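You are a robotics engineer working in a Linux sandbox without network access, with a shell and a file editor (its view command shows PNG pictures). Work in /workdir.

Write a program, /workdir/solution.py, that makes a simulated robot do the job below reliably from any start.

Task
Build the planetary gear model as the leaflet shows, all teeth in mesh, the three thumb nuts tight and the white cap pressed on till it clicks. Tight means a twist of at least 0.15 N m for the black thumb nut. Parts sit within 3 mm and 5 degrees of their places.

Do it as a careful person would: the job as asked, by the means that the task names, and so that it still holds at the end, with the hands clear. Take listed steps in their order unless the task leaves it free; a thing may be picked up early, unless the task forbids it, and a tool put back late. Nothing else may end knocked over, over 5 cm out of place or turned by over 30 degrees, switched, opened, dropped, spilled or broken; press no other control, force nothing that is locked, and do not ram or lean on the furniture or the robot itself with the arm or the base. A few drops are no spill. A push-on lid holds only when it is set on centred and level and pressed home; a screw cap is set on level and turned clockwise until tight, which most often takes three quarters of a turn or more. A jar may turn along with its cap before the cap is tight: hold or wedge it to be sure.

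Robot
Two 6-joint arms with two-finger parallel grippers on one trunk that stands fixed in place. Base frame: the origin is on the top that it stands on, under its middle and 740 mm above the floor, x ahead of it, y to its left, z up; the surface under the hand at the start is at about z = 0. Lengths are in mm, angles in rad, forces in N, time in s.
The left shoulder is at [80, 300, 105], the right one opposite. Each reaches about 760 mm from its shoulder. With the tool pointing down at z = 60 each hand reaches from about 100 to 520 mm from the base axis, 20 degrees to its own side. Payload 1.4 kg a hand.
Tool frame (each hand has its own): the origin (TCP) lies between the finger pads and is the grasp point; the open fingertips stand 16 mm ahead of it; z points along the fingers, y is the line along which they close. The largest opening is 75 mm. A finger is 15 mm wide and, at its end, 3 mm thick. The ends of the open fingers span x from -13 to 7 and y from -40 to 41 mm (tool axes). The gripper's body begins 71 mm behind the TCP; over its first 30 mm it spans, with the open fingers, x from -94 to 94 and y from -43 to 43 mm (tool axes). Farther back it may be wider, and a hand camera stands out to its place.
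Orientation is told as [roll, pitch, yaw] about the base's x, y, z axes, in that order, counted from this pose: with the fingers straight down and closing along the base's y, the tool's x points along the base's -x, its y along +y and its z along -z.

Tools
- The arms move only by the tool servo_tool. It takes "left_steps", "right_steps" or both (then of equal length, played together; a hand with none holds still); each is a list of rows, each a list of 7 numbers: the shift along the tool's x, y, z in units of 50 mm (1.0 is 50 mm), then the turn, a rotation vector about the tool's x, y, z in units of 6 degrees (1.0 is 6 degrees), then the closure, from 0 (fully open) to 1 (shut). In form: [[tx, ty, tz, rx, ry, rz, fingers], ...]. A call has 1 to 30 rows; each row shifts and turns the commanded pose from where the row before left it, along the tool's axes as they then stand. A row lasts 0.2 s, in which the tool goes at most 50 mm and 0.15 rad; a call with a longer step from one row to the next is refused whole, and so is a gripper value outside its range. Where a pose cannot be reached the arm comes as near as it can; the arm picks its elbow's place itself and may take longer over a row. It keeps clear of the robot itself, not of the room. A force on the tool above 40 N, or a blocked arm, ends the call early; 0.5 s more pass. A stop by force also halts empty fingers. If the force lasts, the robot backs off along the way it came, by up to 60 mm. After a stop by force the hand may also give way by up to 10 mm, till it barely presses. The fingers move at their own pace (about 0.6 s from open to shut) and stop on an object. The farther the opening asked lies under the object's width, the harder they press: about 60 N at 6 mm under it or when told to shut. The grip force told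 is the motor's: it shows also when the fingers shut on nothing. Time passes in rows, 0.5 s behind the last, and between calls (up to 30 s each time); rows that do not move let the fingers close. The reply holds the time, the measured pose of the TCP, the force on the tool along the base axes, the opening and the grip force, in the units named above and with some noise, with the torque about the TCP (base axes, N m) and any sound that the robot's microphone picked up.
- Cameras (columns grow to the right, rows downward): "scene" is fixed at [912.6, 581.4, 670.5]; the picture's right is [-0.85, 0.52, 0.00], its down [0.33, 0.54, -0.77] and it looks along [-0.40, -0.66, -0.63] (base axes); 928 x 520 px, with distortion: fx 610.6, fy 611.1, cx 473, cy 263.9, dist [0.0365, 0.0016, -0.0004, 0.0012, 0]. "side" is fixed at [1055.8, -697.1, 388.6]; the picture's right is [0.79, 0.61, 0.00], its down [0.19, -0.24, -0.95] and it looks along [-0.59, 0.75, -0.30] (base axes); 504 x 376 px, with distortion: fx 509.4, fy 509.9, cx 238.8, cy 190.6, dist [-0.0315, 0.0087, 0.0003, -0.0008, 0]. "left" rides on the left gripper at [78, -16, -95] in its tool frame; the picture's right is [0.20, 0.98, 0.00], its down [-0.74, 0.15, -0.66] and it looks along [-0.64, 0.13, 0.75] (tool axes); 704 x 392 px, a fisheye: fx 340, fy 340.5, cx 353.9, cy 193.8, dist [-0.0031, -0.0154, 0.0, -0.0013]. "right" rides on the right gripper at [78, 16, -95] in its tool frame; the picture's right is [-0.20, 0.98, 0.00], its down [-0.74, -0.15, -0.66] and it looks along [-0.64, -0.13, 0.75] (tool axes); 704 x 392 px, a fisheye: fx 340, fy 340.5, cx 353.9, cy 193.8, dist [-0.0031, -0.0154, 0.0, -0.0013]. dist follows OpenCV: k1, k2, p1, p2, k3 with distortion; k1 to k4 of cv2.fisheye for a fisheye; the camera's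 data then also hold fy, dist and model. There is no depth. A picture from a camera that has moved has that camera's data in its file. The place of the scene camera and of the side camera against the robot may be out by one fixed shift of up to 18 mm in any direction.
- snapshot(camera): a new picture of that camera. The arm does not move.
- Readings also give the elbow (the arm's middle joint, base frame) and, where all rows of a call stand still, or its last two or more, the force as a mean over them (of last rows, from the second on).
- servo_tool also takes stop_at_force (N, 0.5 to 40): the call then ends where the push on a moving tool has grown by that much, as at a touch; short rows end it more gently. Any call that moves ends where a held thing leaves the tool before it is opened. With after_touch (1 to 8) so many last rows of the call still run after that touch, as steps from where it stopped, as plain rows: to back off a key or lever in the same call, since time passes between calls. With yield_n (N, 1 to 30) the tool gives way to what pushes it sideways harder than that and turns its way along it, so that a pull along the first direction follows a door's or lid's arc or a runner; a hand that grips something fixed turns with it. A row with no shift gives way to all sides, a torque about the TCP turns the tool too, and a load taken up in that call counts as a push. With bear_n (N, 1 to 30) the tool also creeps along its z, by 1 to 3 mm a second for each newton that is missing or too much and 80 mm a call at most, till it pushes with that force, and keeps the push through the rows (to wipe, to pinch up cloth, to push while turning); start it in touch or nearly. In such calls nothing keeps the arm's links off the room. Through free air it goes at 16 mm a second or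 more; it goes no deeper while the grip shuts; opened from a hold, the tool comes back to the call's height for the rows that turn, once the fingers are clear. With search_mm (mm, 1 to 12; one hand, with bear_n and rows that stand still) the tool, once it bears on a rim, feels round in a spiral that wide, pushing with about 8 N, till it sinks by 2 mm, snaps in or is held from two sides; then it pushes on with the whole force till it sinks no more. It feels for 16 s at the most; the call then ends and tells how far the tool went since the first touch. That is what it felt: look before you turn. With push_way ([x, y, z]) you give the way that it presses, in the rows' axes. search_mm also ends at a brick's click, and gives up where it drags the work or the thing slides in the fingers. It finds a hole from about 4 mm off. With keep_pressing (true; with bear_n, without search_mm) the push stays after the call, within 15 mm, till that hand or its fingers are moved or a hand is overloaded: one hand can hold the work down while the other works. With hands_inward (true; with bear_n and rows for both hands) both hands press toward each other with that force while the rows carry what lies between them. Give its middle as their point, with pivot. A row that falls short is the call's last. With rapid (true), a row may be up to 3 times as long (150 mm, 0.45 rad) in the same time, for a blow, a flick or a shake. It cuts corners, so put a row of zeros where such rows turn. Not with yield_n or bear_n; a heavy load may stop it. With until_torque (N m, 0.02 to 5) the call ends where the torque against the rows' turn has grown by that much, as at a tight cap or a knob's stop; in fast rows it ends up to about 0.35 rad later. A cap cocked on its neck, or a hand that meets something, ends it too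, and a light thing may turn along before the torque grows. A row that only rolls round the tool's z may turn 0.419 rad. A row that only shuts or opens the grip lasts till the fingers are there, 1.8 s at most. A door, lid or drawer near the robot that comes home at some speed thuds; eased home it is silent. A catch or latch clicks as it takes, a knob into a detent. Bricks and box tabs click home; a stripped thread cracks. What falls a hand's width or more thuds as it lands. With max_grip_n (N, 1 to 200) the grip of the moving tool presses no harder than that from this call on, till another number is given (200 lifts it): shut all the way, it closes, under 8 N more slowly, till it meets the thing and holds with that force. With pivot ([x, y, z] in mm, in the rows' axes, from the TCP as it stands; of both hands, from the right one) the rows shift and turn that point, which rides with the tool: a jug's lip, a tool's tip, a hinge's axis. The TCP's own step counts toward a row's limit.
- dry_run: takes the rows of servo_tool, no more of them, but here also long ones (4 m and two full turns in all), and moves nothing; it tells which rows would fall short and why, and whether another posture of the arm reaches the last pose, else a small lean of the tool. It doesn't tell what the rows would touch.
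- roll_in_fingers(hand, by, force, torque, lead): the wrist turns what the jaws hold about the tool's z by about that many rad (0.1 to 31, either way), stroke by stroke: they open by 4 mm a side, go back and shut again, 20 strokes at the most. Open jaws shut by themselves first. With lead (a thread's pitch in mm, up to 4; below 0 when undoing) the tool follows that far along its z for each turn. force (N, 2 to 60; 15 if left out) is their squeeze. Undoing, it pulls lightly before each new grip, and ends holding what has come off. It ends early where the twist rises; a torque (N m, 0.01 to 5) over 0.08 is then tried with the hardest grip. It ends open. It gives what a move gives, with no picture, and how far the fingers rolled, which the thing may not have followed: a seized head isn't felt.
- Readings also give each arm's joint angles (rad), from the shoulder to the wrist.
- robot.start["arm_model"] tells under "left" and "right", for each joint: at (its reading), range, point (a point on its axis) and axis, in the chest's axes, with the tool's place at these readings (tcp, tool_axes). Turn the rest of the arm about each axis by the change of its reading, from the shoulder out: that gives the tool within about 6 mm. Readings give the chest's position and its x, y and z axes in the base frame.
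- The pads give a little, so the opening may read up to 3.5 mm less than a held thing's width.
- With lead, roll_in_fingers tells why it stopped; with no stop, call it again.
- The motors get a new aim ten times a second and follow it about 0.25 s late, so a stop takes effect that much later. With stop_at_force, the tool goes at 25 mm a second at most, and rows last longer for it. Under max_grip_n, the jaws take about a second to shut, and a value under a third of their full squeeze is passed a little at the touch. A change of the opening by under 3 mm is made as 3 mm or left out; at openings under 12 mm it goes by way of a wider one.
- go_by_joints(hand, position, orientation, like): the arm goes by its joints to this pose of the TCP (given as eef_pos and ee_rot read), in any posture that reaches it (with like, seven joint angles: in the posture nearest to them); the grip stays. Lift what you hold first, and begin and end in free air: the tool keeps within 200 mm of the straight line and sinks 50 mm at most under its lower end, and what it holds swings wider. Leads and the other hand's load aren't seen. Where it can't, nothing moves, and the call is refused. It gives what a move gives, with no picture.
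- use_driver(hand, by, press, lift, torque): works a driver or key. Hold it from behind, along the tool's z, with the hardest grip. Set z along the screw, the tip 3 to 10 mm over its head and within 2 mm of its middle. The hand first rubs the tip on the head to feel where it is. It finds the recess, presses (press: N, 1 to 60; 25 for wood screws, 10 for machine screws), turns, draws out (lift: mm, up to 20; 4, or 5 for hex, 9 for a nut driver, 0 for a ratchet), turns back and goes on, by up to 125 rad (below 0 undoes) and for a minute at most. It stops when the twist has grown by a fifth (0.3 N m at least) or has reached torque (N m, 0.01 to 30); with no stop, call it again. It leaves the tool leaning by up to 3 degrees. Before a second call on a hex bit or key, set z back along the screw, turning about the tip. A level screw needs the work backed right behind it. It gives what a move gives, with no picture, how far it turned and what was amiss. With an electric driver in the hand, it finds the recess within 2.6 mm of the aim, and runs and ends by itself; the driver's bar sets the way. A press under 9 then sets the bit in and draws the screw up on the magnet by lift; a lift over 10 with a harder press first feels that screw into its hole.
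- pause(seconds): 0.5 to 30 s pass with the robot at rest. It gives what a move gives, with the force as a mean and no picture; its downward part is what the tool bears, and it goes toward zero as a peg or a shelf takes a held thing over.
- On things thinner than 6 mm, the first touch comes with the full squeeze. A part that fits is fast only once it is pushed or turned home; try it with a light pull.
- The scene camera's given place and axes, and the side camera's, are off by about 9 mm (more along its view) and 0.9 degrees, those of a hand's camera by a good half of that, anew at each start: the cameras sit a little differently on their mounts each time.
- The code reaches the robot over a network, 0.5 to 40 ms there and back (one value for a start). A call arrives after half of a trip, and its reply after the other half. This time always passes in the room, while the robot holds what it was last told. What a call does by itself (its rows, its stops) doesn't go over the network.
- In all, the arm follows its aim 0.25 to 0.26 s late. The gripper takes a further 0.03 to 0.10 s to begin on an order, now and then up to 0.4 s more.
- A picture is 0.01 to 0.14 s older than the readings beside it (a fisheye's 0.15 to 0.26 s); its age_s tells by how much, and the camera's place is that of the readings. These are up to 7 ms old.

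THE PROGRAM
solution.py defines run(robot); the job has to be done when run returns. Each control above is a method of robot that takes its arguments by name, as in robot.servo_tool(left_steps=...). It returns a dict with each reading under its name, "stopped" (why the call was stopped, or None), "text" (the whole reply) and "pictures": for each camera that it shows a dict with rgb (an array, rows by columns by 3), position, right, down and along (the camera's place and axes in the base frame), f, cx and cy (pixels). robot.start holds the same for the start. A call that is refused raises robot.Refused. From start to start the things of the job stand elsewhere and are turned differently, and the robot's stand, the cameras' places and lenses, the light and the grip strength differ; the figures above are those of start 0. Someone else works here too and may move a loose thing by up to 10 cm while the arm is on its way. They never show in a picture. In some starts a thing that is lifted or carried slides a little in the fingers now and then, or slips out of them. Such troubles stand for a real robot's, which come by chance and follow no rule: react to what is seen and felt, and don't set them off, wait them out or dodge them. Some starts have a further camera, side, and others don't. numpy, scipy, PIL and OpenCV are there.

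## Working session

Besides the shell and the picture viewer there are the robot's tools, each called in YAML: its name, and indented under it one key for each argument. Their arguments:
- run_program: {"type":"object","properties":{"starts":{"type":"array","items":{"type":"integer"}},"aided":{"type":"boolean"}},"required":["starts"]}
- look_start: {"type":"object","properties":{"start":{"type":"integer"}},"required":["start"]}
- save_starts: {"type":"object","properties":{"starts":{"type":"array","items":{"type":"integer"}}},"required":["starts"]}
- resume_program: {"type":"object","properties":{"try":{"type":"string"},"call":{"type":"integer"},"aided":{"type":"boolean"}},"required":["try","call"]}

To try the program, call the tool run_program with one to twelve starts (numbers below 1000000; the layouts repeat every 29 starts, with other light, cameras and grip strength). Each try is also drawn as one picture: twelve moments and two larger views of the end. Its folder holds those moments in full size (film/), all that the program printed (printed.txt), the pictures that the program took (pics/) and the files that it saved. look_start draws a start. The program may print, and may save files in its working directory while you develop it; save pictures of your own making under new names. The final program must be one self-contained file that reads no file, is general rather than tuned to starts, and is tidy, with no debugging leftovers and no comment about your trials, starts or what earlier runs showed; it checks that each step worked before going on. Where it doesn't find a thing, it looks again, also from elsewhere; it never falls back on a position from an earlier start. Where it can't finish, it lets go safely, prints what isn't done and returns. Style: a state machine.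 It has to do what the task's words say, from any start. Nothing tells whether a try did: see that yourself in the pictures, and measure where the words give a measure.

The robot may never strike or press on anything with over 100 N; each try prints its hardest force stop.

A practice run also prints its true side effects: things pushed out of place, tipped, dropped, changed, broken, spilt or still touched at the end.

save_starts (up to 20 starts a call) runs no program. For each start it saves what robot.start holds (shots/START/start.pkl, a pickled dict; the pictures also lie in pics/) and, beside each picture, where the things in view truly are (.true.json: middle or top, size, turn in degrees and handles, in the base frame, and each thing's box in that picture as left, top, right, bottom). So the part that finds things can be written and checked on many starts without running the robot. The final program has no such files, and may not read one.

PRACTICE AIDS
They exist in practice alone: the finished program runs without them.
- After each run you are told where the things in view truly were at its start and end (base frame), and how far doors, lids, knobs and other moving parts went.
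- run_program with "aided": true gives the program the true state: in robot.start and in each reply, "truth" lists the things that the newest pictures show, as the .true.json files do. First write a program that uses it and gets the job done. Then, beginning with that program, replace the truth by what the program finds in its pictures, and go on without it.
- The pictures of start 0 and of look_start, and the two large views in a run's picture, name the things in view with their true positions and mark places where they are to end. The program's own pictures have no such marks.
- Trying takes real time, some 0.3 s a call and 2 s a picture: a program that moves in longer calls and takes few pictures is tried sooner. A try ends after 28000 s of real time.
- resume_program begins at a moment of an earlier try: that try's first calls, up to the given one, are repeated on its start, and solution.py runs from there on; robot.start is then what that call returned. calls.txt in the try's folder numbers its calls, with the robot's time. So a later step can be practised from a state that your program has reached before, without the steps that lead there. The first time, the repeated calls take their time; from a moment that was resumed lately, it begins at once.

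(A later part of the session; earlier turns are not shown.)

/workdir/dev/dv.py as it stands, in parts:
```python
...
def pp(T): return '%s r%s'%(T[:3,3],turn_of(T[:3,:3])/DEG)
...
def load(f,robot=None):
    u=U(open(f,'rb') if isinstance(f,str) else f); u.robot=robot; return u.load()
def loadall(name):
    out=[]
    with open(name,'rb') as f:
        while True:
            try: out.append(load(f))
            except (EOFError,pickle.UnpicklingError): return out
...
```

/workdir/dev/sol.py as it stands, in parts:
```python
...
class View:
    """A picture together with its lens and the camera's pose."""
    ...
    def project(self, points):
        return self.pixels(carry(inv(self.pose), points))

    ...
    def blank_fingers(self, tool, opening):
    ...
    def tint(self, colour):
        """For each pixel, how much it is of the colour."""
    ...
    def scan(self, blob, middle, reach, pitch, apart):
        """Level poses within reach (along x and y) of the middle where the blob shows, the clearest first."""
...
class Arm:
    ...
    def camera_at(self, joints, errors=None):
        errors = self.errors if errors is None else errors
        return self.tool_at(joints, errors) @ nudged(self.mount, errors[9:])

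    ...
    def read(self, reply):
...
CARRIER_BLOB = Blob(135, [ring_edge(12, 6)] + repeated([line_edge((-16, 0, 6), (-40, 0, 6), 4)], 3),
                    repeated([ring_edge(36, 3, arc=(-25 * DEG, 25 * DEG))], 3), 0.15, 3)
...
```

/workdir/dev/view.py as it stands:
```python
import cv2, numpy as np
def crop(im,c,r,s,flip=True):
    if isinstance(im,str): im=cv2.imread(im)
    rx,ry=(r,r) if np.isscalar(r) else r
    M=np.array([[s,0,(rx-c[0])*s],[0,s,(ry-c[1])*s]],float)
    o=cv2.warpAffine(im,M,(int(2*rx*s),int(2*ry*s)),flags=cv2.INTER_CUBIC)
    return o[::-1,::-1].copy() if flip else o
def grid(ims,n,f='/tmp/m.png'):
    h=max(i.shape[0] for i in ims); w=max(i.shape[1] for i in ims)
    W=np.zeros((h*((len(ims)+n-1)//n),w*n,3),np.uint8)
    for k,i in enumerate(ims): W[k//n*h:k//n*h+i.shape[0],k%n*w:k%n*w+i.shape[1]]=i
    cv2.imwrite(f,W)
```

```bash
cd /workdir; python - <<'E'
import sys; sys.path.insert(0,'dev')
from dv import *
L=loadall('runs/020_start12/log.pkl')
for n,name,kw,e in L:
    if n in(325,335): print(n,name,{k:(v if k!='truth' else '...') for k,v in e.items()})
E
cat dev/cal.py; cat dev/ov.py
```

```text
325 servo_tool {'stopped': None, 'text': "time_s: 370.5\nleft_eef_pos: [454.9, -25.6, 89.4]\nleft_ee_rot: [0.003, -0.387, -0.628]\nleft_force: [-3.1, 2.2, 23.0]\nleft_mean force: [-2.41, 1.23, 22.43]\nleft_moment: [0.1, 0.05, -0.09]\nleft_gripper_width: 18.9\nleft_gripper_force: 29.9\nleft_joint angles: [0.693, 0.824, 0.0, 0.813, 1.119, 1.599, 0.061]\nleft_elbow: [223.9, 162.9, 284.1]\nright_eef_pos: [222.5, -504.7, 317.0]\nright_ee_rot: [0.0, -0.798, -0.901]\nright_force: [0.2, -0.1, 0.2]\nright_mean force: [0.08, 0.04, 0.16]\nright_moment: [-0.04, -0.01, -0.01]\nright_gripper_width: 75.1\nright_gripper_force: 0.0\nright_joint angles: [-0.899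, -0.354, 0.0, 1.459, 1.239, 1.573, 0.002]\nright_elbow: [15.1, -244.1, 353.1]\nleft joints allow a turn about the tool's z of: [2.094, -1.92]\nchest position: [0.1, 0.1, 105.1]\nchest axes: [[1.0, 0.0, 0.0004], [0.0, 1.0, 0.0], [-0.0004, 0.0, 1.0]]\nheard: snap", 'time_s': 370.5, 'left_eef_pos': [454.9, -25.6, 89.4], 'left_ee_rot': [0.003, -0.387, -0.628], 'left_force': [-3.1, 2.2, 23.0], 'left_mean force': [-2.41, 1.23, 22.43], 'left_moment': [0.1, 0.05, -0.09], 'left_gripper_width': 18.9, 'left_gripper_force': 29.9, 'left_joint angles': [0.693, 0.824, 0.0, 0.813, 1.119, 1.599, 0.061], 'left_elbow': [223.9, 162.9, 284.1], 'right_eef_pos': [222.5, -504.7, 317.0], 'right_ee_rot': [0.0, -0.798, -0.901], 'right_force': [0.2, -0.1, 0.2], 'right_mean force': [0.08, 0.04, 0.16], 'right_moment': [-0.04, -0.01, -0.01], 'right_gripper_width': 75.1, 'right_gripper_force': 0.0, 'right_joint angles': [-0.899, -0.354, 0.0, 1.459, 1.239, 1.573, 0.002], 'right_elbow': [15.1, -244.1, 353.1], "left joints allow a turn about the tool's z of": [2.094, -1.92], 'chest position': [0.1, 0.1, 105.1], 'chest axes': [[1.0, 0.0, 0.0004], [0.0, 1.0, 0.0], [-0.0004, 0.0, 1.0]], 'heard': 'snap', 'truth': '...', 'real': 16.879292249679565}
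335 servo_tool {'stopped': 'stopped in row 10 (left hand): the arm was blocked (hand on something outside); the commanded pose is now the measured one', 'text': "time_s: 382.9\nleft_eef_pos: [456.2, -27.5, 94.6]\nleft_ee_rot: [0.0, -0.407, -0.623]\nleft_force: [-1.8, 1.7, 4.8]\nleft_mean force: [0.8, -1.8, 34.4]\nleft_moment: [-0.01, 0.06, 0.0]\nleft_gripper_width: 18.9\nleft_gripper_force: 30.3\nleft_joint angles: [0.695, 0.81, 0.0, 0.819, 1.107, 1.6, 0.065]\nleft_elbow: [222.0, 165.2, 287.0]\nright_eef_pos: [222.5, -504.7, 317.0]\nright_ee_rot: [0.0, -0.798, -0.901]\nright_force: [-0.1, 0.4, 0.1]\nright_mean force: [0.08, -0.05, 0.04]\nright_moment: [-0.02, -0.02, 0.0]\nright_gripper_width: 75.1\nright_gripper_force: 0.0\nright_joint angles: [-0.899, -0.354, 0.0, 1.459, 1.239, 1.573, 0.0]\nright_elbow: [15.1, -244.1, 353.1]\nleft joints allow a turn about the tool's z of: [2.094, -1.92]\nchest position: [0.1, 0.1, 105.1]\nchest axes: [[1.0, 0.0, 0.0001], [0.0, 1.0, 0.0], [-0.0001, 0.0, 1.0]]\nstops so far: 1\nstopped in row 10 (left hand): the arm was blocked (hand on something outside); the commanded pose is now the measured one", 'time_s': 382.9, 'left_eef_pos': [456.2, -27.5, 94.6], 'left_ee_rot': [0.0, -0.407, -0.623], 'left_force': [-1.8, 1.7, 4.8], 'left_mean force': [0.8, -1.8, 34.4], 'left_moment': [-0.01, 0.06, 0.0], 'left_gripper_width': 18.9, 'left_gripper_force': 30.3, 'left_joint angles': [0.695, 0.81, 0.0, 0.819, 1.107, 1.6, 0.065], 'left_elbow': [222.0, 165.2, 287.0], 'right_eef_pos': [222.5, -504.7, 317.0], 'right_ee_rot': [0.0, -0.798, -0.901], 'right_force': [-0.1, 0.4, 0.1], 'right_mean force': [0.08, -0.05, 0.04], 'right_moment': [-0.02, -0.02, 0.0], 'right_gripper_width': 75.1, 'right_gripper_force': 0.0, 'right_joint angles': [-0.899, -0.354, 0.0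, 1.459, 1.239, 1.573, 0.0], 'right_elbow': [15.1, -244.1, 353.1], "left joints allow a turn about the tool's z of": [2.094, -1.92], 'chest position': [0.1, 0.1, 105.1], 'chest axes': [[1.0, 0.0, 0.0001], [0.0, 1.0, 0.0], [-0.0001, 0.0, 1.0]], 'stops so far': 1, 'stopped in row 10 (left hand)': 'the arm was blocked (hand on something outside); the commanded pose is now the measured one', 'truth': '...', 'real': 16.185262441635132}
"""frames with a plate fit and the part's truth; shape calibration"""
from dv import *
from view import grid
KEY={'BEARING':'bearing','SUN':'sun','PLANET':'planet gear','RING':'ring','CARRIER':'carrier','NUT':'nut','WHEEL':'wheel','CAP':'cap'}
HEIGHT={'BEARING':8,'SUN':60,'PLANET':17,'RING':19,'CARRIER':6,'NUT':14,'WHEEL':14,'CAP':14}
def frames(runs,name):
    out=[]
    for run in runs:
        run='/workdir/runs/'+run; R=loadall(run+'/fits.pkl'); L={n:e for n,_,_,e in loadall(run+'/log.pkl')}
        for r in R:
            if NAMES.get(id(r['shape']))!=name or r['fit'].support<.4: continue
            p=[q for q in R if q['call']==r['call'] and q['shape'] is PLATE and q['fit'].support>.6]
            tr=L[r['call']].get('truth')
            if not p or not tr or (out and out[-1]['call']==r['call']): continue
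            B=[t for t in tr if 'base' in t['name']]
            if not B: continue
            base=inv(p[-1]['cam'])@p[-1]['fit'].pose      # in the camera's frame
            est=inv(base)@inv(r['cam'])@r['fit'].pose
            O=np.array([*B[0]['centre'][:2],9+PLATE_TOP])
            c=[t for t in tr if KEY[name] in t['name']]
            if not c: continue
            t=min(c,key=lambda t:norm(t['centre']-O-est[:3,3]))
            mid=np.array(t['centre'])-O
            v=viewof(run,r); oth=[(s,inv(base)@inv(r['cam'])@T) for s,T in r['others']]; v.pose=inv(base)
            out.append(dict(run=run,call=r['call'],view=v,est=est,mid=mid,t=t,others=oth))
    return out
def rect(v,pose,half,s=8):
    """the picture on the pose's xy plane"""
    g=np.mgrid[-half:half:1/s,-half:half:1/s]; P=np.stack([g[1],-g[0],0*g[0]],-1)
    return np.clip(v.sample(v.rgb,v.project(carry(pose,P)),cv2.INTER_CUBIC),0,255).astype('u1')[...,::-1].copy()
def side(v,pose,half,z0,z1,s=12,ahead=0):
    """the picture on the upright plane through the axis that faces the eye"""
    eye=carry(inv(pose),v.pose[:3,3]); a=np.arctan2(eye[1],eye[0]); g=np.mgrid[z1:z0:-1/s,-half:half:1/s]
    P=g[1][...,None]*polar(1,a+np.pi/2)+g[0][...,None]*UP+polar(ahead,a)
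    im=np.clip(v.sample(v.rgb,v.project(carry(pose,P)),cv2.INTER_CUBIC),0,255).astype('u1')[...,::-1].copy()
    for z in range(int(z0),int(z1)):
        y=int((z1-z)*s); cv2.line(im,(0,y),(12 if z%5==0 else 5,y),(255,255,0),1)
        if z%5==0: cv2.putText(im,str(z),(14,y+4),0,.4,(255,255,0),1)
    for x in range(-int(half),int(half)): cv2.line(im,(int((x+half)*s),0),(int((x+half)*s),12 if x%5==0 else 5),(255,255,0),1)
    return im
def dots(v,shape,pose,others,s=5,half=(70,55),z=5):
    c=v.project(carry(pose,(0,0,z))); M=np.array([[s,0,(half[0]-c[0])*s],[0,s,(half[1]-c[1])*s]],float)
    im=cv2.warpAffine(np.clip(v.rgb[...,::-1],0,255).astype('u1'),M,(2*half[0]*s,2*half[1]*s),flags=cv2.INTER_CUBIC)
    e=v.edges_of(shape,pose,others)
    for u in v.project(carry(pose,e[:,:3]))*s+M[:,2]: cv2.circle(im,(int(u[0]*16),int(u[1]*16)),20,(255,0,255),-1,cv2.LINE_AA,4)
    return im[::-1,::-1].copy()
def calibrate(F,make,theta,sig,iters=6,verbose=True):
    """F: frames with 'pose' (start) and 'prior' (pose, cover)"""
    theta=np.array(theta,float); t0=theta.copy(); n=len(theta); sig=np.ones(n)*sig
    for it in range(iters):
        shape=make(*theta); var=[make(*(theta+1e-4*d)) for d in np.eye(n)]
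        H=np.diag(1/sig**2); g=-(theta-t0)/sig**2; keep=[]; sup=[]
        for f in F:
            v,pose=f['view'],f['pose']; eye=carry(inv(pose),v.pose[:3,3]); al=shape.outline(eye)
            ok=v.in_sight(carry(pose,al[:,:3]),[(shape,pose),*f['others']]); e=al[ok]
            px,nr=v.drawn(e,pose); gaps,st=v.nearest_edges(px,nr,3 if it<2 else 2)
            A=(v.slopes(e,pose)*nr).sum(2).T
            Bm=[]
            for s in var:
                o=s.outline(eye); Bm.append(((v.project(carry(pose,o[ok][:,:3]))-px)*nr).sum(1)/1e-4 if len(o)==len(al) else np.zeros(len(e)))
            Bm=np.array(Bm).T
            w=np.clip(st/12-.25,0,1)/(1+(gaps/(1.5 if it<2 else .6))**2)/.7**2
            P=inv(f['prior'][1]); gone=step_between(f['prior'][0],pose)
            Haa=A.T@(A*w[:,None])+P; Hab=A.T@(Bm*w[:,None]); ga=A.T@(w*gaps)-P@gone
            H+=Bm.T@(Bm*w[:,None])-Hab.T@inv(Haa)@Hab; g+=Bm.T@(w*gaps)-Hab.T@inv(Haa)@ga; keep.append((Haa,Hab,ga)); sup.append(np.mean((st>5)&(abs(gaps)<.9)))
        d=np.linalg.solve(H,g); theta+=d
        for f,(Haa,Hab,ga) in zip(F,keep): f['pose']=nudged(f['pose'],np.linalg.solve(Haa,ga-Hab@d))
    if verbose: print('theta',theta,'\n   sd',np.sqrt(np.diag(inv(H))),'support %.2f'%np.mean(sup))
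    return theta
def truth_prior(f,name,sd=.35,shift=(0,0,0)):
    est=f['est']; m=f['mid']-est[:3,:3]@(np.array([0,0,HEIGHT[name]/2])+shift)
    f['pose']=est.copy(); f['prior']=(frame(m,est[:3,:3]),spread(sd,sd,2*DEG,5*DEG))
def check(F,shape,label=''):
    """free fits against the truth, along and across the view"""
    D=[]
    for f in F:
        fit=f['view'].track(shape,f['est'],spread(1.5,1.5,1.5*DEG,2*DEG),f['others']); d=fit.pose[:3,3]-f['prior'][0][:3,3]
        w=fit.pose[:2,3]-f['view'].pose[:2,3]; w/=norm(w); D.append([d[:2]@w,d[1]*w[0]-d[0]*w[1],d[2],fit.support,sd(fit.cover)[:2].max()]); f['fit']=fit
    D=np.array(D); print(label,len(D),'along,across,z,support,sd: mean',D.mean(0),'std',D.std(0)); return D
"""ov.py RUN call call ... [-z zoom] : overlays of the fits made in these pictures"""
from dv import *
from view import grid
def overlay(run,recs,s=2,box=None,last=False,dots=True):
    v=viewof(run,recs[0]); im=cv2.resize(np.clip(v.rgb[...,::-1],0,255).astype('u1'),None,fx=s,fy=s,interpolation=cv2.INTER_CUBIC)
    for r in recs:
        if r['shape'] is None or not dots: continue
        v.pose=r['cam']; e=v.edges_of(r['shape'],r['fit'].pose,r['others'])
        if len(e):
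            for u in (v.project(carry(r['fit'].pose,e[:,:3]))+.5)*s-.5: cv2.circle(im,(int(u[0]*16),int(u[1]*16)),int(7*s**.7+3),(255,0,255) if r['shape'] is PLATE else (0,255,0) if r['shape'] in(RING,BEARING,WHEEL,NUT) else (0,0,255),-1,cv2.LINE_AA,4)
    if v.fisheye: im=im[::-1,::-1]
    if box: im=im[int(box[1]*s):int(box[3]*s),int(box[0]*s):int(box[2]*s)]
    im=im.copy(); cv2.putText(im,str(recs[0]['call']),(4,18),0,.6,(0,255,255),2); return im
if __name__=='__main__':
    import argparse; A=argparse.ArgumentParser(); A.add_argument('run'); A.add_argument('calls',type=int,nargs='+'); A.add_argument('-z',type=float,default=2); A.add_argument('-b',default='200,90,500,340'); A.add_argument('-n',type=int,default=3); A.add_argument('-r',action='store_true'); a=A.parse_args()
    run=glob.glob('/workdir/runs/'+a.run)[0]; R=loadall(run+'/fits.pkl'); box=None if a.b=='all' else list(map(int,a.b.split(',')))
    grid([overlay(run,[r for r in R if r['call']==c],a.z,box,dots=not a.r) for c in a.calls],a.n)
```

View /workdir/runs/020_start8/im/0059.png

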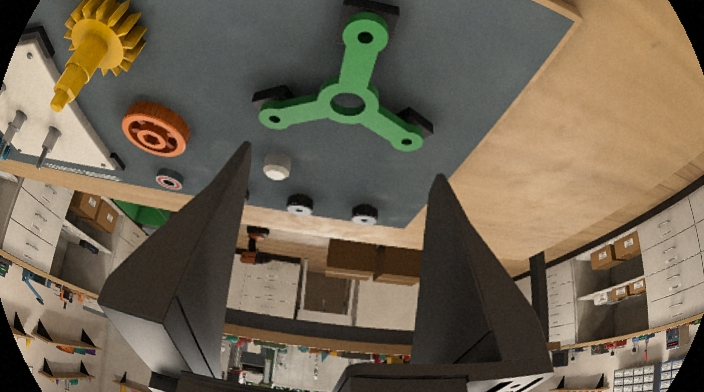

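```bash
cd /workdir; ls runs/020_start8/ck runs/020_start8/pics | tail -30; python - <<'E'
import sys,json; sys.path.insert(0,'dev')
from dv import *
n,name,b=load('runs/020_start8/ck/0056_find_part.pkl')
L=loadall('runs/020_start8/log.pkl')
R=loadall('runs/020_start8/fits.pkl')
r=R[-1]
a=b.arm
e=[e for n,_,_,e in L if n==58][0]; a.read(e)
pic=dict(r['meta']); pic['rgb']=cv2.imread('runs/020_start8/im/0059.png')[...,::-1]
v=View(pic,a.camera_at(a.joints)); v.blank_fingers(a.tool,a.opening)
print(pp(b.spot), v.project(b.spot[:3,3]), pp(b.plate))
hsv=cv2.cvtColor(v.rgb,cv2.COLOR_RGB2HSV); print(hsv[60,358],hsv[120,385],hsv[60,300])
import copy
bl=copy.copy(CARRIER_BLOB); bl.contrast=0.02
S=v.scan(bl,np.r_[b.spot[:2,3],17],(129,129),3,108); print([pp(s) for s in S])
t=v.tint(135); print(t[60,358],t[120,385],t[60,300])
E
```

```text
013_right.json
013_right.png
016_right.json
016_right.png
023_left.json
023_left.png
028_left.json
028_left.png
031_left.json
031_left.png
035_left.json
035_left.png
039_scene.json
039_scene.png
040_scene.json
040_scene.png
043_scene.json
043_scene.png
048_scene.json
048_scene.png
055_scene.json
055_scene.png
061_left.json
061_left.png
064_left.json
064_left.png
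068_left.json
068_left.png
072_left.json
072_left.png
[403.18 249.33  17.  ] r[0. 0. 0.] [346.97 102.63] [453.18 -50.67  18.4 ] r[0.   0.   0.17]
[120.     0.42 146.  ] [116.67   0.36 149.  ] [156.     0.07  72.  ]
['[388.18 249.33  17.  ] r[0. 0. 0.]']
0.17046922 0.11542388 0.021817002
```

```bash
cd /workdir; python - <<'E'
import sys,json; sys.path.insert(0,'dev')
from dv import *
for run in sorted(glob.glob('runs/0[12][0-9]_start*')):
    try: L=loadall(run+'/log.pkl')
    except Exception as ex: continue
    last={}; out=[]
    for rec in L:
        n,name,kw,e=rec
        if 'heard' in e: out.append((n,'heard',e['heard']))
        for t in e.get('truth',[]) or []:
            c=np.array(t['centre']); k=t['name']
            if k in last and norm(c[:2]-last[k][:2])>4 and abs(c[2]-last[k][2])<1.5 and c[2]<42 and 'leaflet' not in k and 'stand' not in k and norm(c[:2]-(460,-20))>80: out.append((n,k,last[k],c))
            last[k]=c
    print(run,len(L),out)
E
```

```text
runs/010_start0 35 []
runs/011_start0 37 []
runs/012_start0 39 []
runs/013_start0 253 []
runs/014_start0 42 [(1, 'sealed bearing', array([555., 125.,  13.]), array([ 555., -240.,   13.])), (1, 'sealed bearing', array([ 555., -240.,   13.]), array([ 555., -300.,   13.])), (1, 'sealed bearing', array([ 555., -300.,   13.]), array([ 555., -360.,   13.])), (1, 'planet gear', array([ 370., -170.,   18.]), array([ 455., -170.,   18.])), (1, 'planet gear', array([ 455., -170.,   18.]), array([ 540., -170.,   18.])), (1, 'black thumb nut', array([555., 195.,  16.]), array([555., 255.,  16.])), (1, 'black thumb nut', array([555., 255.,  16.]), array([555., 315.,  16.])), (2, 'sealed bearing', array([ 555., -360.,   13.]), array([555., 125.,  13.])), (2, 'sealed bearing', array([555., 125.,  13.]), array([ 555.,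 -240.,   13.])), (2, 'sealed bearing', array([ 555., -240.,   13.]), array([ 555., -300.,   13.])), (2, 'sealed bearing', array([ 555., -300.,   13.]), array([ 555., -360.,   13.])), (2, 'planet gear', array([ 540., -170.,   18.]), array([ 370., -170.,   18.])), (2, 'planet gear', array([ 370., -170.,   18.]), array([ 455., -170.,   18.])), (2, 'planet gear', array([ 455., -170.,   18.]), array([ 540., -170.,   18.])), (2, 'black thumb nut', array([555., 315.,  16.]), array([555., 195.,  16.])), (2, 'black thumb nut', array([555., 195.,  16.]), array([555., 255.,  16.])), (2, 'black thumb nut', array([555., 255.,  16.]), array([555., 315.,  16.])), (3, 'sealed bearing', array([ 555., -360.,   13.]), array([555., 125.,  13.])), (3, 'sealed bearing', array([555., 125.,  13.]), array([ 555., -240.,   13.])), (3, 'sealed bearing', array([ 555., -240.,   13.]), array([ 555., -300.,   13.])), (3, 'sealed bearing', array([ 555., -300.,   13.]), array([ 555., -360.,   13.])), (3, 'planet gear', array([ 540., -170.,   18.]), array([ 370., -170.,   18.])), (3, 'planet gear', array([ 370., -170.,   18.]), array([ 455., -170.,   18.])), (3, 'planet gear', array([ 455., -170.,   18.]), array([ 540., -170.,   18.])), (3, 'black thumb nut', array([555., 315.,  16.]), array([555., 195.,  16.])), (3, 'black thumb nut', array([555., 195.,  16.]), array([555., 255.,  16.])), (3, 'black thumb nut', array([555., 255.,  16.]), array([555., 315.,  16.])), (4, 'sealed bearing', array([ 555., -360.,   13.]), array([555., 125.,  13.])), (4, 'sealed bearing', array([555., 125.,  13.]), array([ 555., -240.,   13.])), (4, 'sealed bearing', array([ 555., -240.,   13.]), array([ 555., -300.,   13.])), (4, 'sealed bearing', array([ 555., -300.,   13.]), array([ 555., -360.,   13.])), (4, 'planet gear',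 array([ 540., -170.,   18.]), array([ 370., -170.,   18.])), (4, 'planet gear', array([ 370., -170.,   18.]), array([ 455., -170.,   18.])), (4, 'planet gear', array([ 455., -170.,   18.]), array([ 540., -170.,   18.])), (4, 'black thumb nut', array([555., 315.,  16.]), array([555., 195.,  16.])), (4, 'black thumb nut', array([555., 195.,  16.]), array([555., 255.,  16.])), (4, 'black thumb nut', array([555., 255.,  16.]), array([555., 315.,  16.])), (5, 'sealed bearing', array([ 555., -360.,   13.]), array([555., 125.,  13.])), (5, 'sealed bearing', array([555., 125.,  13.]), array([ 555., -240.,   13.])), (5, 'sealed bearing', array([ 555., -240.,   13.]), array([ 555., -300.,   13.])), (5, 'sealed bearing', array([ 555., -300.,   13.]), array([ 555., -360.,   13.])), (5, 'planet gear', array([ 540., -170.,   18.]), array([ 370., -170.,   18.])), (5, 'planet gear', array([ 370., -170.,   18.]), array([ 455., -170.,   18.])), (5, 'planet gear', array([ 455., -170.,   18.]), array([ 540., -170.,   18.])), (5, 'black thumb nut', array([555., 315.,  16.]), array([555., 195.,  16.])), (5, 'black thumb nut', array([555., 195.,  16.]), array([555., 255.,  16.])), (5, 'black thumb nut', array([555., 255.,  16.]), array([555., 315.,  16.])), (6, 'sealed bearing', array([ 555., -360.,   13.]), array([555., 125.,  13.])), (6, 'sealed bearing', array([555., 125.,  13.]), array([ 555., -240.,   13.])), (6, 'sealed bearing', array([ 555., -240.,   13.]), array([ 555., -300.,   13.])), (6, 'sealed bearing', array([ 555., -300.,   13.]), array([ 555., -360.,   13.])), (6, 'planet gear', array([ 540., -170.,   18.]), array([ 370., -170.,   18.])), (6, 'planet gear', array([ 370., -170.,   18.]), array([ 455., -170.,   18.])), (6, 'planet gear', array([ 455., -170.,   18.]), array([ 540.,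 -170.,   18.])), (6, 'black thumb nut', array([555., 315.,  16.]), array([555., 195.,  16.])), (6, 'black thumb nut', array([555., 195.,  16.]), array([555., 255.,  16.])), (6, 'black thumb nut', array([555., 255.,  16.]), array([555., 315.,  16.])), (7, 'sealed bearing', array([ 555., -360.,   13.]), array([555., 125.,  13.])), (7, 'sealed bearing', array([555., 125.,  13.]), array([ 555., -240.,   13.])), (7, 'sealed bearing', array([ 555., -240.,   13.]), array([ 555., -300.,   13.])), (7, 'sealed bearing', array([ 555., -300.,   13.]), array([ 555., -360.,   13.])), (7, 'planet gear', array([ 540., -170.,   18.]), array([ 370., -170.,   18.])), (7, 'planet gear', array([ 370., -170.,   18.]), array([ 455., -170.,   18.])), (7, 'planet gear', array([ 455., -170.,   18.]), array([ 540., -170.,   18.])), (7, 'black thumb nut', array([555., 315.,  16.]), array([555., 195.,  16.])), (7, 'black thumb nut', array([555., 195.,  16.]), array([555., 255.,  16.])), (7, 'black thumb nut', array([555., 255.,  16.]), array([555., 315.,  16.])), (8, 'sealed bearing', array([ 555., -360.,   13.]), array([555., 125.,  13.])), (8, 'sealed bearing', array([555., 125.,  13.]), array([ 555., -240.,   13.])), (8, 'sealed bearing', array([ 555., -240.,   13.]), array([ 555., -300.,   13.])), (8, 'sealed bearing', array([ 555., -300.,   13.]), array([ 555., -360.,   13.])), (8, 'planet gear', array([ 540., -170.,   18.]), array([ 370., -170.,   18.])), (8, 'planet gear', array([ 370., -170.,   18.]), array([ 455., -170.,   18.])), (8, 'planet gear', array([ 455., -170.,   18.]), array([ 540., -170.,   18.])), (8, 'black thumb nut', array([555., 315.,  16.]), array([555., 195.,  16.])), (8, 'black thumb nut', array([555., 195.,  16.]), array([555., 255.,  16.])), (8, 'black thumb nut', array([555.,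 255.,  16.]), array([555., 315.,  16.])), (9, 'sealed bearing', array([ 555., -360.,   13.]), array([555., 125.,  13.])), (9, 'sealed bearing', array([555., 125.,  13.]), array([ 555., -240.,   13.])), (9, 'sealed bearing', array([ 555., -240.,   13.]), array([ 555., -300.,   13.])), (9, 'sealed bearing', array([ 555., -300.,   13.]), array([ 555., -360.,   13.])), (9, 'planet gear', array([ 540., -170.,   18.]), array([ 370., -170.,   18.])), (9, 'planet gear', array([ 370., -170.,   18.]), array([ 455., -170.,   18.])), (9, 'planet gear', array([ 455., -170.,   18.]), array([ 540., -170.,   18.])), (9, 'black thumb nut', array([555., 315.,  16.]), array([555., 195.,  16.])), (9, 'black thumb nut', array([555., 195.,  16.]), array([555., 255.,  16.])), (9, 'black thumb nut', array([555., 255.,  16.]), array([555., 315.,  16.])), (10, 'sealed bearing', array([ 555., -360.,   13.]), array([555., 125.,  13.])), (10, 'sealed bearing', array([555., 125.,  13.]), array([ 555., -240.,   13.])), (10, 'sealed bearing', array([ 555., -240.,   13.]), array([ 555., -300.,   13.])), (10, 'sealed bearing', array([ 555., -300.,   13.]), array([ 555., -360.,   13.])), (10, 'planet gear', array([ 540., -170.,   18.]), array([ 370., -170.,   18.])), (10, 'planet gear', array([ 370., -170.,   18.]), array([ 455., -170.,   18.])), (10, 'planet gear', array([ 455., -170.,   18.]), array([ 540., -170.,   18.])), (10, 'black thumb nut', array([555., 315.,  16.]), array([555., 195.,  16.])), (10, 'black thumb nut', array([555., 195.,  16.]), array([555., 255.,  16.])), (10, 'black thumb nut', array([555., 255.,  16.]), array([555., 315.,  16.])), (11, 'sealed bearing', array([ 555., -360.,   13.]), array([555., 125.,  13.])), (11, 'sealed bearing', array([555., 125.,  13.]), array([ 555., -240.,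   13.])), (11, 'sealed bearing', array([ 555., -240.,   13.]), array([ 555., -300.,   13.])), (11, 'sealed bearing', array([ 555., -300.,   13.]), array([ 555., -360.,   13.])), (11, 'planet gear', array([ 540., -170.,   18.]), array([ 370., -170.,   18.])), (11, 'planet gear', array([ 370., -170.,   18.]), array([ 455., -170.,   18.])), (11, 'planet gear', array([ 455., -170.,   18.]), array([ 540., -170.,   18.])), (11, 'black thumb nut', array([555., 315.,  16.]), array([555., 195.,  16.])), (11, 'black thumb nut', array([555., 195.,  16.]), array([555., 255.,  16.])), (11, 'black thumb nut', array([555., 255.,  16.]), array([555., 315.,  16.])), (12, 'sealed bearing', array([ 555., -360.,   13.]), array([555., 125.,  13.])), (12, 'sealed bearing', array([555., 125.,  13.]), array([ 555., -240.,   13.])), (12, 'sealed bearing', array([ 555., -240.,   13.]), array([ 555., -300.,   13.])), (12, 'sealed bearing', array([ 555., -300.,   13.]), array([ 555., -360.,   13.])), (12, 'planet gear', array([ 540., -170.,   18.]), array([ 370., -170.,   18.])), (12, 'planet gear', array([ 370., -170.,   18.]), array([ 455., -170.,   18.])), (12, 'planet gear', array([ 455., -170.,   18.]), array([ 540., -170.,   18.])), (12, 'black thumb nut', array([555., 315.,  16.]), array([555., 195.,  16.])), (12, 'black thumb nut', array([555., 195.,  16.]), array([555., 255.,  16.])), (12, 'black thumb nut', array([555., 255.,  16.]), array([555., 315.,  16.])), (13, 'sealed bearing', array([ 555., -360.,   13.]), array([555., 125.,  13.])), (13, 'sealed bearing', array([555., 125.,  13.]), array([ 555., -240.,   13.])), (13, 'sealed bearing', array([ 555., -240.,   13.]), array([ 555., -300.,   13.])), (13, 'sealed bearing', array([ 555., -300.,   13.]), array([ 555., -360.,   13.])), (13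, 'planet gear', array([ 540., -170.,   18.]), array([ 370., -170.,   18.])), (13, 'planet gear', array([ 370., -170.,   18.]), array([ 455., -170.,   18.])), (13, 'planet gear', array([ 455., -170.,   18.]), array([ 540., -170.,   18.])), (13, 'black thumb nut', array([555., 315.,  16.]), array([555., 195.,  16.])), (13, 'black thumb nut', array([555., 195.,  16.]), array([555., 255.,  16.])), (13, 'black thumb nut', array([555., 255.,  16.]), array([555., 315.,  16.])), (14, 'sealed bearing', array([ 555., -360.,   13.]), array([555., 125.,  13.])), (14, 'sealed bearing', array([555., 125.,  13.]), array([ 555., -240.,   13.])), (14, 'sealed bearing', array([ 555., -240.,   13.]), array([ 555., -300.,   13.])), (14, 'sealed bearing', array([ 555., -300.,   13.]), array([ 555., -360.,   13.])), (14, 'planet gear', array([ 540., -170.,   18.]), array([ 370., -170.,   18.])), (14, 'planet gear', array([ 370., -170.,   18.]), array([ 455., -170.,   18.])), (14, 'planet gear', array([ 455., -170.,   18.]), array([ 540., -170.,   18.])), (14, 'black thumb nut', array([555., 315.,  16.]), array([555., 195.,  16.])), (14, 'black thumb nut', array([555., 195.,  16.]), array([555., 255.,  16.])), (14, 'black thumb nut', array([555., 255.,  16.]), array([555., 315.,  16.])), (15, 'sealed bearing', array([ 555., -360.,   13.]), array([555., 125.,  13.])), (15, 'sealed bearing', array([555., 125.,  13.]), array([ 555., -240.,   13.])), (15, 'sealed bearing', array([ 555., -240.,   13.]), array([ 555., -300.,   13.])), (15, 'sealed bearing', array([ 555., -300.,   13.]), array([ 555., -360.,   13.])), (15, 'planet gear', array([ 540., -170.,   18.]), array([ 370., -170.,   18.])), (15, 'planet gear', array([ 370., -170.,   18.]), array([ 455., -170.,   18.])), (15, 'planet gear', array([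 455., -170.,   18.]), array([ 540., -170.,   18.])), (15, 'black thumb nut', array([555., 315.,  16.]), array([555., 195.,  16.])), (15, 'black thumb nut', array([555., 195.,  16.]), array([555., 255.,  16.])), (15, 'black thumb nut', array([555., 255.,  16.]), array([555., 315.,  16.])), (16, 'sealed bearing', array([ 555., -360.,   13.]), array([555., 125.,  13.])), (16, 'sealed bearing', array([555., 125.,  13.]), array([ 555., -240.,   13.])), (16, 'sealed bearing', array([ 555., -240.,   13.]), array([ 555., -300.,   13.])), (16, 'sealed bearing', array([ 555., -300.,   13.]), array([ 555., -360.,   13.])), (16, 'planet gear', array([ 540., -170.,   18.]), array([ 370., -170.,   18.])), (16, 'planet gear', array([ 370., -170.,   18.]), array([ 455., -170.,   18.])), (16, 'planet gear', array([ 455., -170.,   18.]), array([ 540., -170.,   18.])), (16, 'black thumb nut', array([555., 315.,  16.]), array([555., 195.,  16.])), (16, 'black thumb nut', array([555., 195.,  16.]), array([555., 255.,  16.])), (16, 'black thumb nut', array([555., 255.,  16.]), array([555., 315.,  16.])), (17, 'sealed bearing', array([ 555., -360.,   13.]), array([555., 125.,  13.])), (17, 'sealed bearing', array([555., 125.,  13.]), array([ 555., -240.,   13.])), (17, 'sealed bearing', array([ 555., -240.,   13.]), array([ 555., -300.,   13.])), (17, 'sealed bearing', array([ 555., -300.,   13.]), array([ 555., -360.,   13.])), (17, 'planet gear', array([ 540., -170.,   18.]), array([ 370., -170.,   18.])), (17, 'planet gear', array([ 370., -170.,   18.]), array([ 455., -170.,   18.])), (17, 'planet gear', array([ 455., -170.,   18.]), array([ 540., -170.,   18.])), (17, 'black thumb nut', array([555., 315.,  16.]), array([555., 195.,  16.])), (17, 'black thumb nut', array([555., 195.,  16.]),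 array([555., 255.,  16.])), (17, 'black thumb nut', array([555., 255.,  16.]), array([555., 315.,  16.])), (18, 'sealed bearing', array([ 555., -360.,   13.]), array([555., 125.,  13.])), (18, 'sealed bearing', array([555., 125.,  13.]), array([ 555., -240.,   13.])), (18, 'sealed bearing', array([ 555., -240.,   13.]), array([ 555., -300.,   13.])), (18, 'sealed bearing', array([ 555., -300.,   13.]), array([ 555., -360.,   13.])), (18, 'planet gear', array([ 540., -170.,   18.]), array([ 370., -170.,   18.])), (18, 'planet gear', array([ 370., -170.,   18.]), array([ 455., -170.,   18.])), (18, 'planet gear', array([ 455., -170.,   18.]), array([ 540., -170.,   18.])), (18, 'black thumb nut', array([555., 315.,  16.]), array([555., 195.,  16.])), (18, 'black thumb nut', array([555., 195.,  16.]), array([555., 255.,  16.])), (18, 'black thumb nut', array([555., 255.,  16.]), array([555., 315.,  16.])), (19, 'sealed bearing', array([ 555., -360.,   13.]), array([555., 125.,  13.])), (19, 'sealed bearing', array([555., 125.,  13.]), array([ 555., -240.,   13.])), (19, 'sealed bearing', array([ 555., -240.,   13.]), array([ 555., -300.,   13.])), (19, 'sealed bearing', array([ 555., -300.,   13.]), array([ 555., -360.,   13.])), (19, 'planet gear', array([ 540., -170.,   18.]), array([ 370., -170.,   18.])), (19, 'planet gear', array([ 370., -170.,   18.]), array([ 455., -170.,   18.])), (19, 'planet gear', array([ 455., -170.,   18.]), array([ 540., -170.,   18.])), (19, 'black thumb nut', array([555., 315.,  16.]), array([555., 19...
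< truncated lines 4-28 >
..., (592, 'sealed bearing', array([555., 125.,  13.]), array([ 555., -240.,   13.])), (592, 'sealed bearing', array([ 555., -240.,   13.]), array([ 555., -300.,   13.])), (592, 'sealed bearing', array([ 555., -300.,   13.]), array([ 555., -360.,   13.])), (592, 'planet gear', array([ 540., -170.,   18.]), array([ 370., -170.,   18.])), (592, 'planet gear', array([ 370., -170.,   18.]), array([ 455., -170.,   18.])), (592, 'planet gear', array([ 455., -170.,   18.]), array([ 540., -170.,   18.])), (593, 'sealed bearing', array([ 555., -360.,   13.]), array([555., 125.,  13.])), (593, 'sealed bearing', array([555., 125.,  13.]), array([ 555., -240.,   13.])), (593, 'sealed bearing', array([ 555., -240.,   13.]), array([ 555., -300.,   13.])), (593, 'sealed bearing', array([ 555., -300.,   13.]), array([ 555., -360.,   13.])), (593, 'planet gear', array([ 540., -170.,   18.]), array([ 370., -170.,   18.])), (593, 'planet gear', array([ 370., -170.,   18.]), array([ 455., -170.,   18.])), (593, 'planet gear', array([ 455., -170.,   18.]), array([ 540., -170.,   18.])), (594, 'sealed bearing', array([ 555., -360.,   13.]), array([555., 125.,  13.])), (594, 'sealed bearing', array([555., 125.,  13.]), array([ 555., -240.,   13.])), (594, 'sealed bearing', array([ 555., -240.,   13.]), array([ 555., -300.,   13.])), (594, 'sealed bearing', array([ 555., -300.,   13.]), array([ 555., -360.,   13.])), (594, 'planet gear', array([ 540., -170.,   18.]), array([ 370., -170.,   18.])), (594, 'planet gear', array([ 370., -170.,   18.]), array([ 455., -170.,   18.])), (594, 'planet gear', array([ 455., -170.,   18.]), array([ 540., -170.,   18.])), (595, 'sealed bearing', array([ 555., -360.,   13.]), array([555., 125.,  13.])), (595, 'sealed bearing', array([555.,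 125.,  13.]), array([ 555., -240.,   13.])), (595, 'sealed bearing', array([ 555., -240.,   13.]), array([ 555., -300.,   13.])), (595, 'sealed bearing', array([ 555., -300.,   13.]), array([ 555., -360.,   13.])), (595, 'planet gear', array([ 540., -170.,   18.]), array([ 370., -170.,   18.])), (595, 'planet gear', array([ 370., -170.,   18.]), array([ 455., -170.,   18.])), (595, 'planet gear', array([ 455., -170.,   18.]), array([ 540., -170.,   18.])), (596, 'sealed bearing', array([ 555., -360.,   13.]), array([555., 125.,  13.])), (596, 'sealed bearing', array([555., 125.,  13.]), array([ 555., -240.,   13.])), (596, 'sealed bearing', array([ 555., -240.,   13.]), array([ 555., -300.,   13.])), (596, 'sealed bearing', array([ 555., -300.,   13.]), array([ 555., -360.,   13.])), (596, 'planet gear', array([ 540., -170.,   18.]), array([ 370., -170.,   18.])), (596, 'planet gear', array([ 370., -170.,   18.]), array([ 455., -170.,   18.])), (596, 'planet gear', array([ 455., -170.,   18.]), array([ 540., -170.,   18.])), (597, 'sealed bearing', array([ 555., -360.,   13.]), array([555., 125.,  13.])), (597, 'sealed bearing', array([555., 125.,  13.]), array([ 555., -240.,   13.])), (597, 'sealed bearing', array([ 555., -240.,   13.]), array([ 555., -300.,   13.])), (597, 'sealed bearing', array([ 555., -300.,   13.]), array([ 555., -360.,   13.])), (597, 'planet gear', array([ 540., -170.,   18.]), array([ 370., -170.,   18.])), (597, 'planet gear', array([ 370., -170.,   18.]), array([ 455., -170.,   18.])), (597, 'planet gear', array([ 455., -170.,   18.]), array([ 540., -170.,   18.])), (598, 'sealed bearing', array([ 555., -360.,   13.]), array([555., 125.,  13.])), (598, 'sealed bearing', array([555., 125.,  13.]), array([ 555., -240.,   13.])), (598, 'sealed bearing',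 array([ 555., -240.,   13.]), array([ 555., -300.,   13.])), (598, 'sealed bearing', array([ 555., -300.,   13.]), array([ 555., -360.,   13.])), (598, 'planet gear', array([ 540., -170.,   18.]), array([ 370., -170.,   18.])), (598, 'planet gear', array([ 370., -170.,   18.]), array([ 455., -170.,   18.])), (598, 'planet gear', array([ 455., -170.,   18.]), array([ 540., -170.,   18.])), (599, 'sealed bearing', array([ 555., -360.,   13.]), array([555., 125.,  13.])), (599, 'sealed bearing', array([555., 125.,  13.]), array([ 555., -240.,   13.])), (599, 'sealed bearing', array([ 555., -240.,   13.]), array([ 555., -300.,   13.])), (599, 'sealed bearing', array([ 555., -300.,   13.]), array([ 555., -360.,   13.])), (599, 'planet gear', array([ 540., -170.,   18.]), array([ 370., -170.,   18.])), (599, 'planet gear', array([ 370., -170.,   18.]), array([ 455., -170.,   18.])), (599, 'planet gear', array([ 455., -170.,   18.]), array([ 540., -170.,   18.])), (600, 'sealed bearing', array([ 555., -360.,   13.]), array([555., 125.,  13.])), (600, 'sealed bearing', array([555., 125.,  13.]), array([ 555., -240.,   13.])), (600, 'sealed bearing', array([ 555., -240.,   13.]), array([ 555., -300.,   13.])), (600, 'sealed bearing', array([ 555., -300.,   13.]), array([ 555., -360.,   13.])), (600, 'planet gear', array([ 540., -170.,   18.]), array([ 370., -170.,   18.])), (600, 'planet gear', array([ 370., -170.,   18.]), array([ 455., -170.,   18.])), (600, 'planet gear', array([ 455., -170.,   18.]), array([ 540., -170.,   18.])), (601, 'sealed bearing', array([ 555., -360.,   13.]), array([555., 125.,  13.])), (601, 'sealed bearing', array([555., 125.,  13.]), array([ 555., -240.,   13.])), (601, 'sealed bearing', array([ 555., -240.,   13.]), array([ 555., -300.,   13.])),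 (601, 'sealed bearing', array([ 555., -300.,   13.]), array([ 555., -360.,   13.])), (601, 'planet gear', array([ 540., -170.,   18.]), array([ 370., -170.,   18.])), (601, 'planet gear', array([ 370., -170.,   18.]), array([ 455., -170.,   18.])), (601, 'planet gear', array([ 455., -170.,   18.]), array([ 540., -170.,   18.])), (602, 'sealed bearing', array([ 555., -360.,   13.]), array([555., 125.,  13.])), (602, 'sealed bearing', array([555., 125.,  13.]), array([ 555., -240.,   13.])), (602, 'sealed bearing', array([ 555., -240.,   13.]), array([ 555., -300.,   13.])), (602, 'sealed bearing', array([ 555., -300.,   13.]), array([ 555., -360.,   13.])), (602, 'planet gear', array([ 540., -170.,   18.]), array([ 370., -170.,   18.])), (602, 'planet gear', array([ 370., -170.,   18.]), array([ 455., -170.,   18.])), (602, 'planet gear', array([ 455., -170.,   18.]), array([ 540., -170.,   18.])), (603, 'sealed bearing', array([ 555., -360.,   13.]), array([555., 125.,  13.])), (603, 'sealed bearing', array([555., 125.,  13.]), array([ 555., -240.,   13.])), (603, 'sealed bearing', array([ 555., -240.,   13.]), array([ 555., -300.,   13.])), (603, 'sealed bearing', array([ 555., -300.,   13.]), array([ 555., -360.,   13.])), (603, 'planet gear', array([ 540., -170.,   18.]), array([ 370., -170.,   18.])), (603, 'planet gear', array([ 370., -170.,   18.]), array([ 455., -170.,   18.])), (603, 'planet gear', array([ 455., -170.,   18.]), array([ 540., -170.,   18.])), (604, 'sealed bearing', array([ 555., -360.,   13.]), array([555., 125.,  13.])), (604, 'sealed bearing', array([555., 125.,  13.]), array([ 555., -240.,   13.])), (604, 'sealed bearing', array([ 555., -240.,   13.]), array([ 555., -300.,   13.])), (604, 'sealed bearing', array([ 555., -300.,   13.]), array([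 555., -360.,   13.])), (604, 'planet gear', array([ 540., -170.,   18.]), array([ 370., -170.,   18.])), (604, 'planet gear', array([ 370., -170.,   18.]), array([ 455., -170.,   18.])), (604, 'planet gear', array([ 455., -170.,   18.]), array([ 540., -170.,   18.])), (605, 'sealed bearing', array([ 555., -360.,   13.]), array([555., 125.,  13.])), (605, 'sealed bearing', array([555., 125.,  13.]), array([ 555., -240.,   13.])), (605, 'sealed bearing', array([ 555., -240.,   13.]), array([ 555., -300.,   13.])), (605, 'sealed bearing', array([ 555., -300.,   13.]), array([ 555., -360.,   13.])), (605, 'planet gear', array([ 540., -170.,   18.]), array([ 370., -170.,   18.])), (605, 'planet gear', array([ 370., -170.,   18.]), array([ 455., -170.,   18.])), (605, 'planet gear', array([ 455., -170.,   18.]), array([ 540., -170.,   18.])), (606, 'sealed bearing', array([ 555., -360.,   13.]), array([555., 125.,  13.])), (606, 'sealed bearing', array([555., 125.,  13.]), array([ 555., -240.,   13.])), (606, 'sealed bearing', array([ 555., -240.,   13.]), array([ 555., -300.,   13.])), (606, 'sealed bearing', array([ 555., -300.,   13.]), array([ 555., -360.,   13.])), (606, 'planet gear', array([ 540., -170.,   18.]), array([ 370., -170.,   18.])), (606, 'planet gear', array([ 370., -170.,   18.]), array([ 455., -170.,   18.])), (606, 'planet gear', array([ 455., -170.,   18.]), array([ 540., -170.,   18.])), (607, 'sealed bearing', array([ 555., -360.,   13.]), array([555., 125.,  13.])), (607, 'sealed bearing', array([555., 125.,  13.]), array([ 555., -240.,   13.])), (607, 'sealed bearing', array([ 555., -240.,   13.]), array([ 555., -300.,   13.])), (607, 'sealed bearing', array([ 555., -300.,   13.]), array([ 555., -360.,   13.])), (607, 'planet gear', array([ 540., -170.,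   18.]), array([ 370., -170.,   18.])), (607, 'planet gear', array([ 370., -170.,   18.]), array([ 455., -170.,   18.])), (607, 'planet gear', array([ 455., -170.,   18.]), array([ 540., -170.,   18.])), (608, 'sealed bearing', array([ 555., -360.,   13.]), array([555., 125.,  13.])), (608, 'sealed bearing', array([555., 125.,  13.]), array([ 555., -240.,   13.])), (608, 'sealed bearing', array([ 555., -240.,   13.]), array([ 555., -300.,   13.])), (608, 'sealed bearing', array([ 555., -300.,   13.]), array([ 555., -360.,   13.])), (608, 'planet gear', array([ 540., -170.,   18.]), array([ 370., -170.,   18.])), (608, 'planet gear', array([ 370., -170.,   18.]), array([ 455., -170.,   18.])), (608, 'planet gear', array([ 455., -170.,   18.]), array([ 540., -170.,   18.])), (609, 'sealed bearing', array([ 555., -360.,   13.]), array([555., 125.,  13.])), (609, 'sealed bearing', array([555., 125.,  13.]), array([ 555., -240.,   13.])), (609, 'sealed bearing', array([ 555., -240.,   13.]), array([ 555., -300.,   13.])), (609, 'sealed bearing', array([ 555., -300.,   13.]), array([ 555., -360.,   13.])), (609, 'planet gear', array([ 540., -170.,   18.]), array([ 370., -170.,   18.])), (609, 'planet gear', array([ 370., -170.,   18.]), array([ 455., -170.,   18.])), (609, 'planet gear', array([ 455., -170.,   18.]), array([ 540., -170.,   18.])), (610, 'sealed bearing', array([ 555., -360.,   13.]), array([555., 125.,  13.])), (610, 'sealed bearing', array([555., 125.,  13.]), array([ 555., -240.,   13.])), (610, 'sealed bearing', array([ 555., -240.,   13.]), array([ 555., -300.,   13.])), (610, 'sealed bearing', array([ 555., -300.,   13.]), array([ 555., -360.,   13.])), (610, 'planet gear', array([ 540., -170.,   18.]), array([ 370., -170.,   18.])), (610, 'planet gear',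 array([ 370., -170.,   18.]), array([ 455., -170.,   18.])), (610, 'planet gear', array([ 455., -170.,   18.]), array([ 540., -170.,   18.])), (611, 'sealed bearing', array([ 555., -360.,   13.]), array([555., 125.,  13.])), (611, 'sealed bearing', array([555., 125.,  13.]), array([ 555., -240.,   13.])), (611, 'sealed bearing', array([ 555., -240.,   13.]), array([ 555., -300.,   13.])), (611, 'sealed bearing', array([ 555., -300.,   13.]), array([ 555., -360.,   13.])), (611, 'planet gear', array([ 540., -170.,   18.]), array([ 370., -170.,   18.])), (611, 'planet gear', array([ 370., -170.,   18.]), array([ 455., -170.,   18.])), (611, 'planet gear', array([ 455., -170.,   18.]), array([ 540., -170.,   18.])), (612, 'sealed bearing', array([ 555., -360.,   13.]), array([555., 125.,  13.])), (612, 'sealed bearing', array([555., 125.,  13.]), array([ 555., -240.,   13.])), (612, 'sealed bearing', array([ 555., -240.,   13.]), array([ 555., -300.,   13.])), (612, 'sealed bearing', array([ 555., -300.,   13.]), array([ 555., -360.,   13.])), (612, 'planet gear', array([ 540., -170.,   18.]), array([ 370., -170.,   18.])), (612, 'planet gear', array([ 370., -170.,   18.]), array([ 455., -170.,   18.])), (612, 'planet gear', array([ 455., -170.,   18.]), array([ 540., -170.,   18.])), (613, 'sealed bearing', array([ 555., -360.,   13.]), array([555., 125.,  13.])), (613, 'sealed bearing', array([555., 125.,  13.]), array([ 555., -240.,   13.])), (613, 'sealed bearing', array([ 555., -240.,   13.]), array([ 555., -300.,   13.])), (613, 'sealed bearing', array([ 555., -300.,   13.]), array([ 555., -360.,   13.])), (613, 'planet gear', array([ 540., -170.,   18.]), array([ 370., -170.,   18.])), (613, 'planet gear', array([ 370., -170.,   18.]), array([ 455., -170.,   18.])),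 (613, 'planet gear', array([ 455., -170.,   18.]), array([ 540., -170.,   18.])), (614, 'sealed bearing', array([ 555., -360.,   13.]), array([555., 125.,  13.])), (614, 'sealed bearing', array([555., 125.,  13.]), array([ 555., -240.,   13.])), (614, 'sealed bearing', array([ 555., -240.,   13.]), array([ 555., -300.,   13.])), (614, 'sealed bearing', array([ 555., -300.,   13.]), array([ 555., -360.,   13.])), (614, 'planet gear', array([ 540., -170.,   18.]), array([ 370., -170.,   18.])), (614, 'planet gear', array([ 370., -170.,   18.]), array([ 455., -170.,   18.])), (614, 'planet gear', array([ 455., -170.,   18.]), array([ 540., -170.,   18.])), (615, 'sealed bearing', array([ 555., -360.,   13.]), array([555., 125.,  13.])), (615, 'sealed bearing', array([555., 125.,  13.]), array([ 555., -240.,   13.])), (615, 'sealed bearing', array([ 555., -240.,   13.]), array([ 555., -300.,   13.])), (615, 'sealed bearing', array([ 555., -300.,   13.]), array([ 555., -360.,   13.])), (615, 'planet gear', array([ 540., -170.,   18.]), array([ 370., -170.,   18.])), (615, 'planet gear', array([ 370., -170.,   18.]), array([ 455., -170.,   18.])), (615, 'planet gear', array([ 455., -170.,   18.]), array([ 540., -170.,   18.])), (616, 'sealed bearing', array([ 555., -360.,   13.]), array([555., 125.,  13.])), (616, 'sealed bearing', array([555., 125.,  13.]), array([ 555., -240.,   13.])), (616, 'sealed bearing', array([ 555., -240.,   13.]), array([ 555., -300.,   13.])), (616, 'sealed bearing', array([ 555., -300.,   13.]), array([ 555., -360.,   13.])), (616, 'planet gear', array([ 540., -170.,   18.]), array([ 370., -170.,   18.])), (616, 'planet gear', array([ 370., -170.,   18.]), array([ 455., -170.,   18.])), (616, 'planet gear', array([ 455., -170.,   18.]), array([ 540.,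 -170.,   18.])), (617, 'sealed bearing', array([ 555., -360.,   13.]), array([555., 125.,  13.])), (617, 'sealed bearing', array([555., 125.,  13.]), array([ 555., -240.,   13.])), (617, 'sealed bearing', array([ 555., -240.,   13.]), array([ 555., -300.,   13.])), (617, 'sealed bearing', array([ 555., -300.,   13.]), array([ 555., -360.,   13.])), (617, 'planet gear', array([ 540., -170.,   18.]), array([ 370., -170.,   18.])), (617, 'planet gear', array([ 370., -170.,   18.]), array([ 455., -170.,   18.])), (617, 'planet gear', array([ 455., -170.,   18.]), array([ 540., -170.,   18.]))]
```

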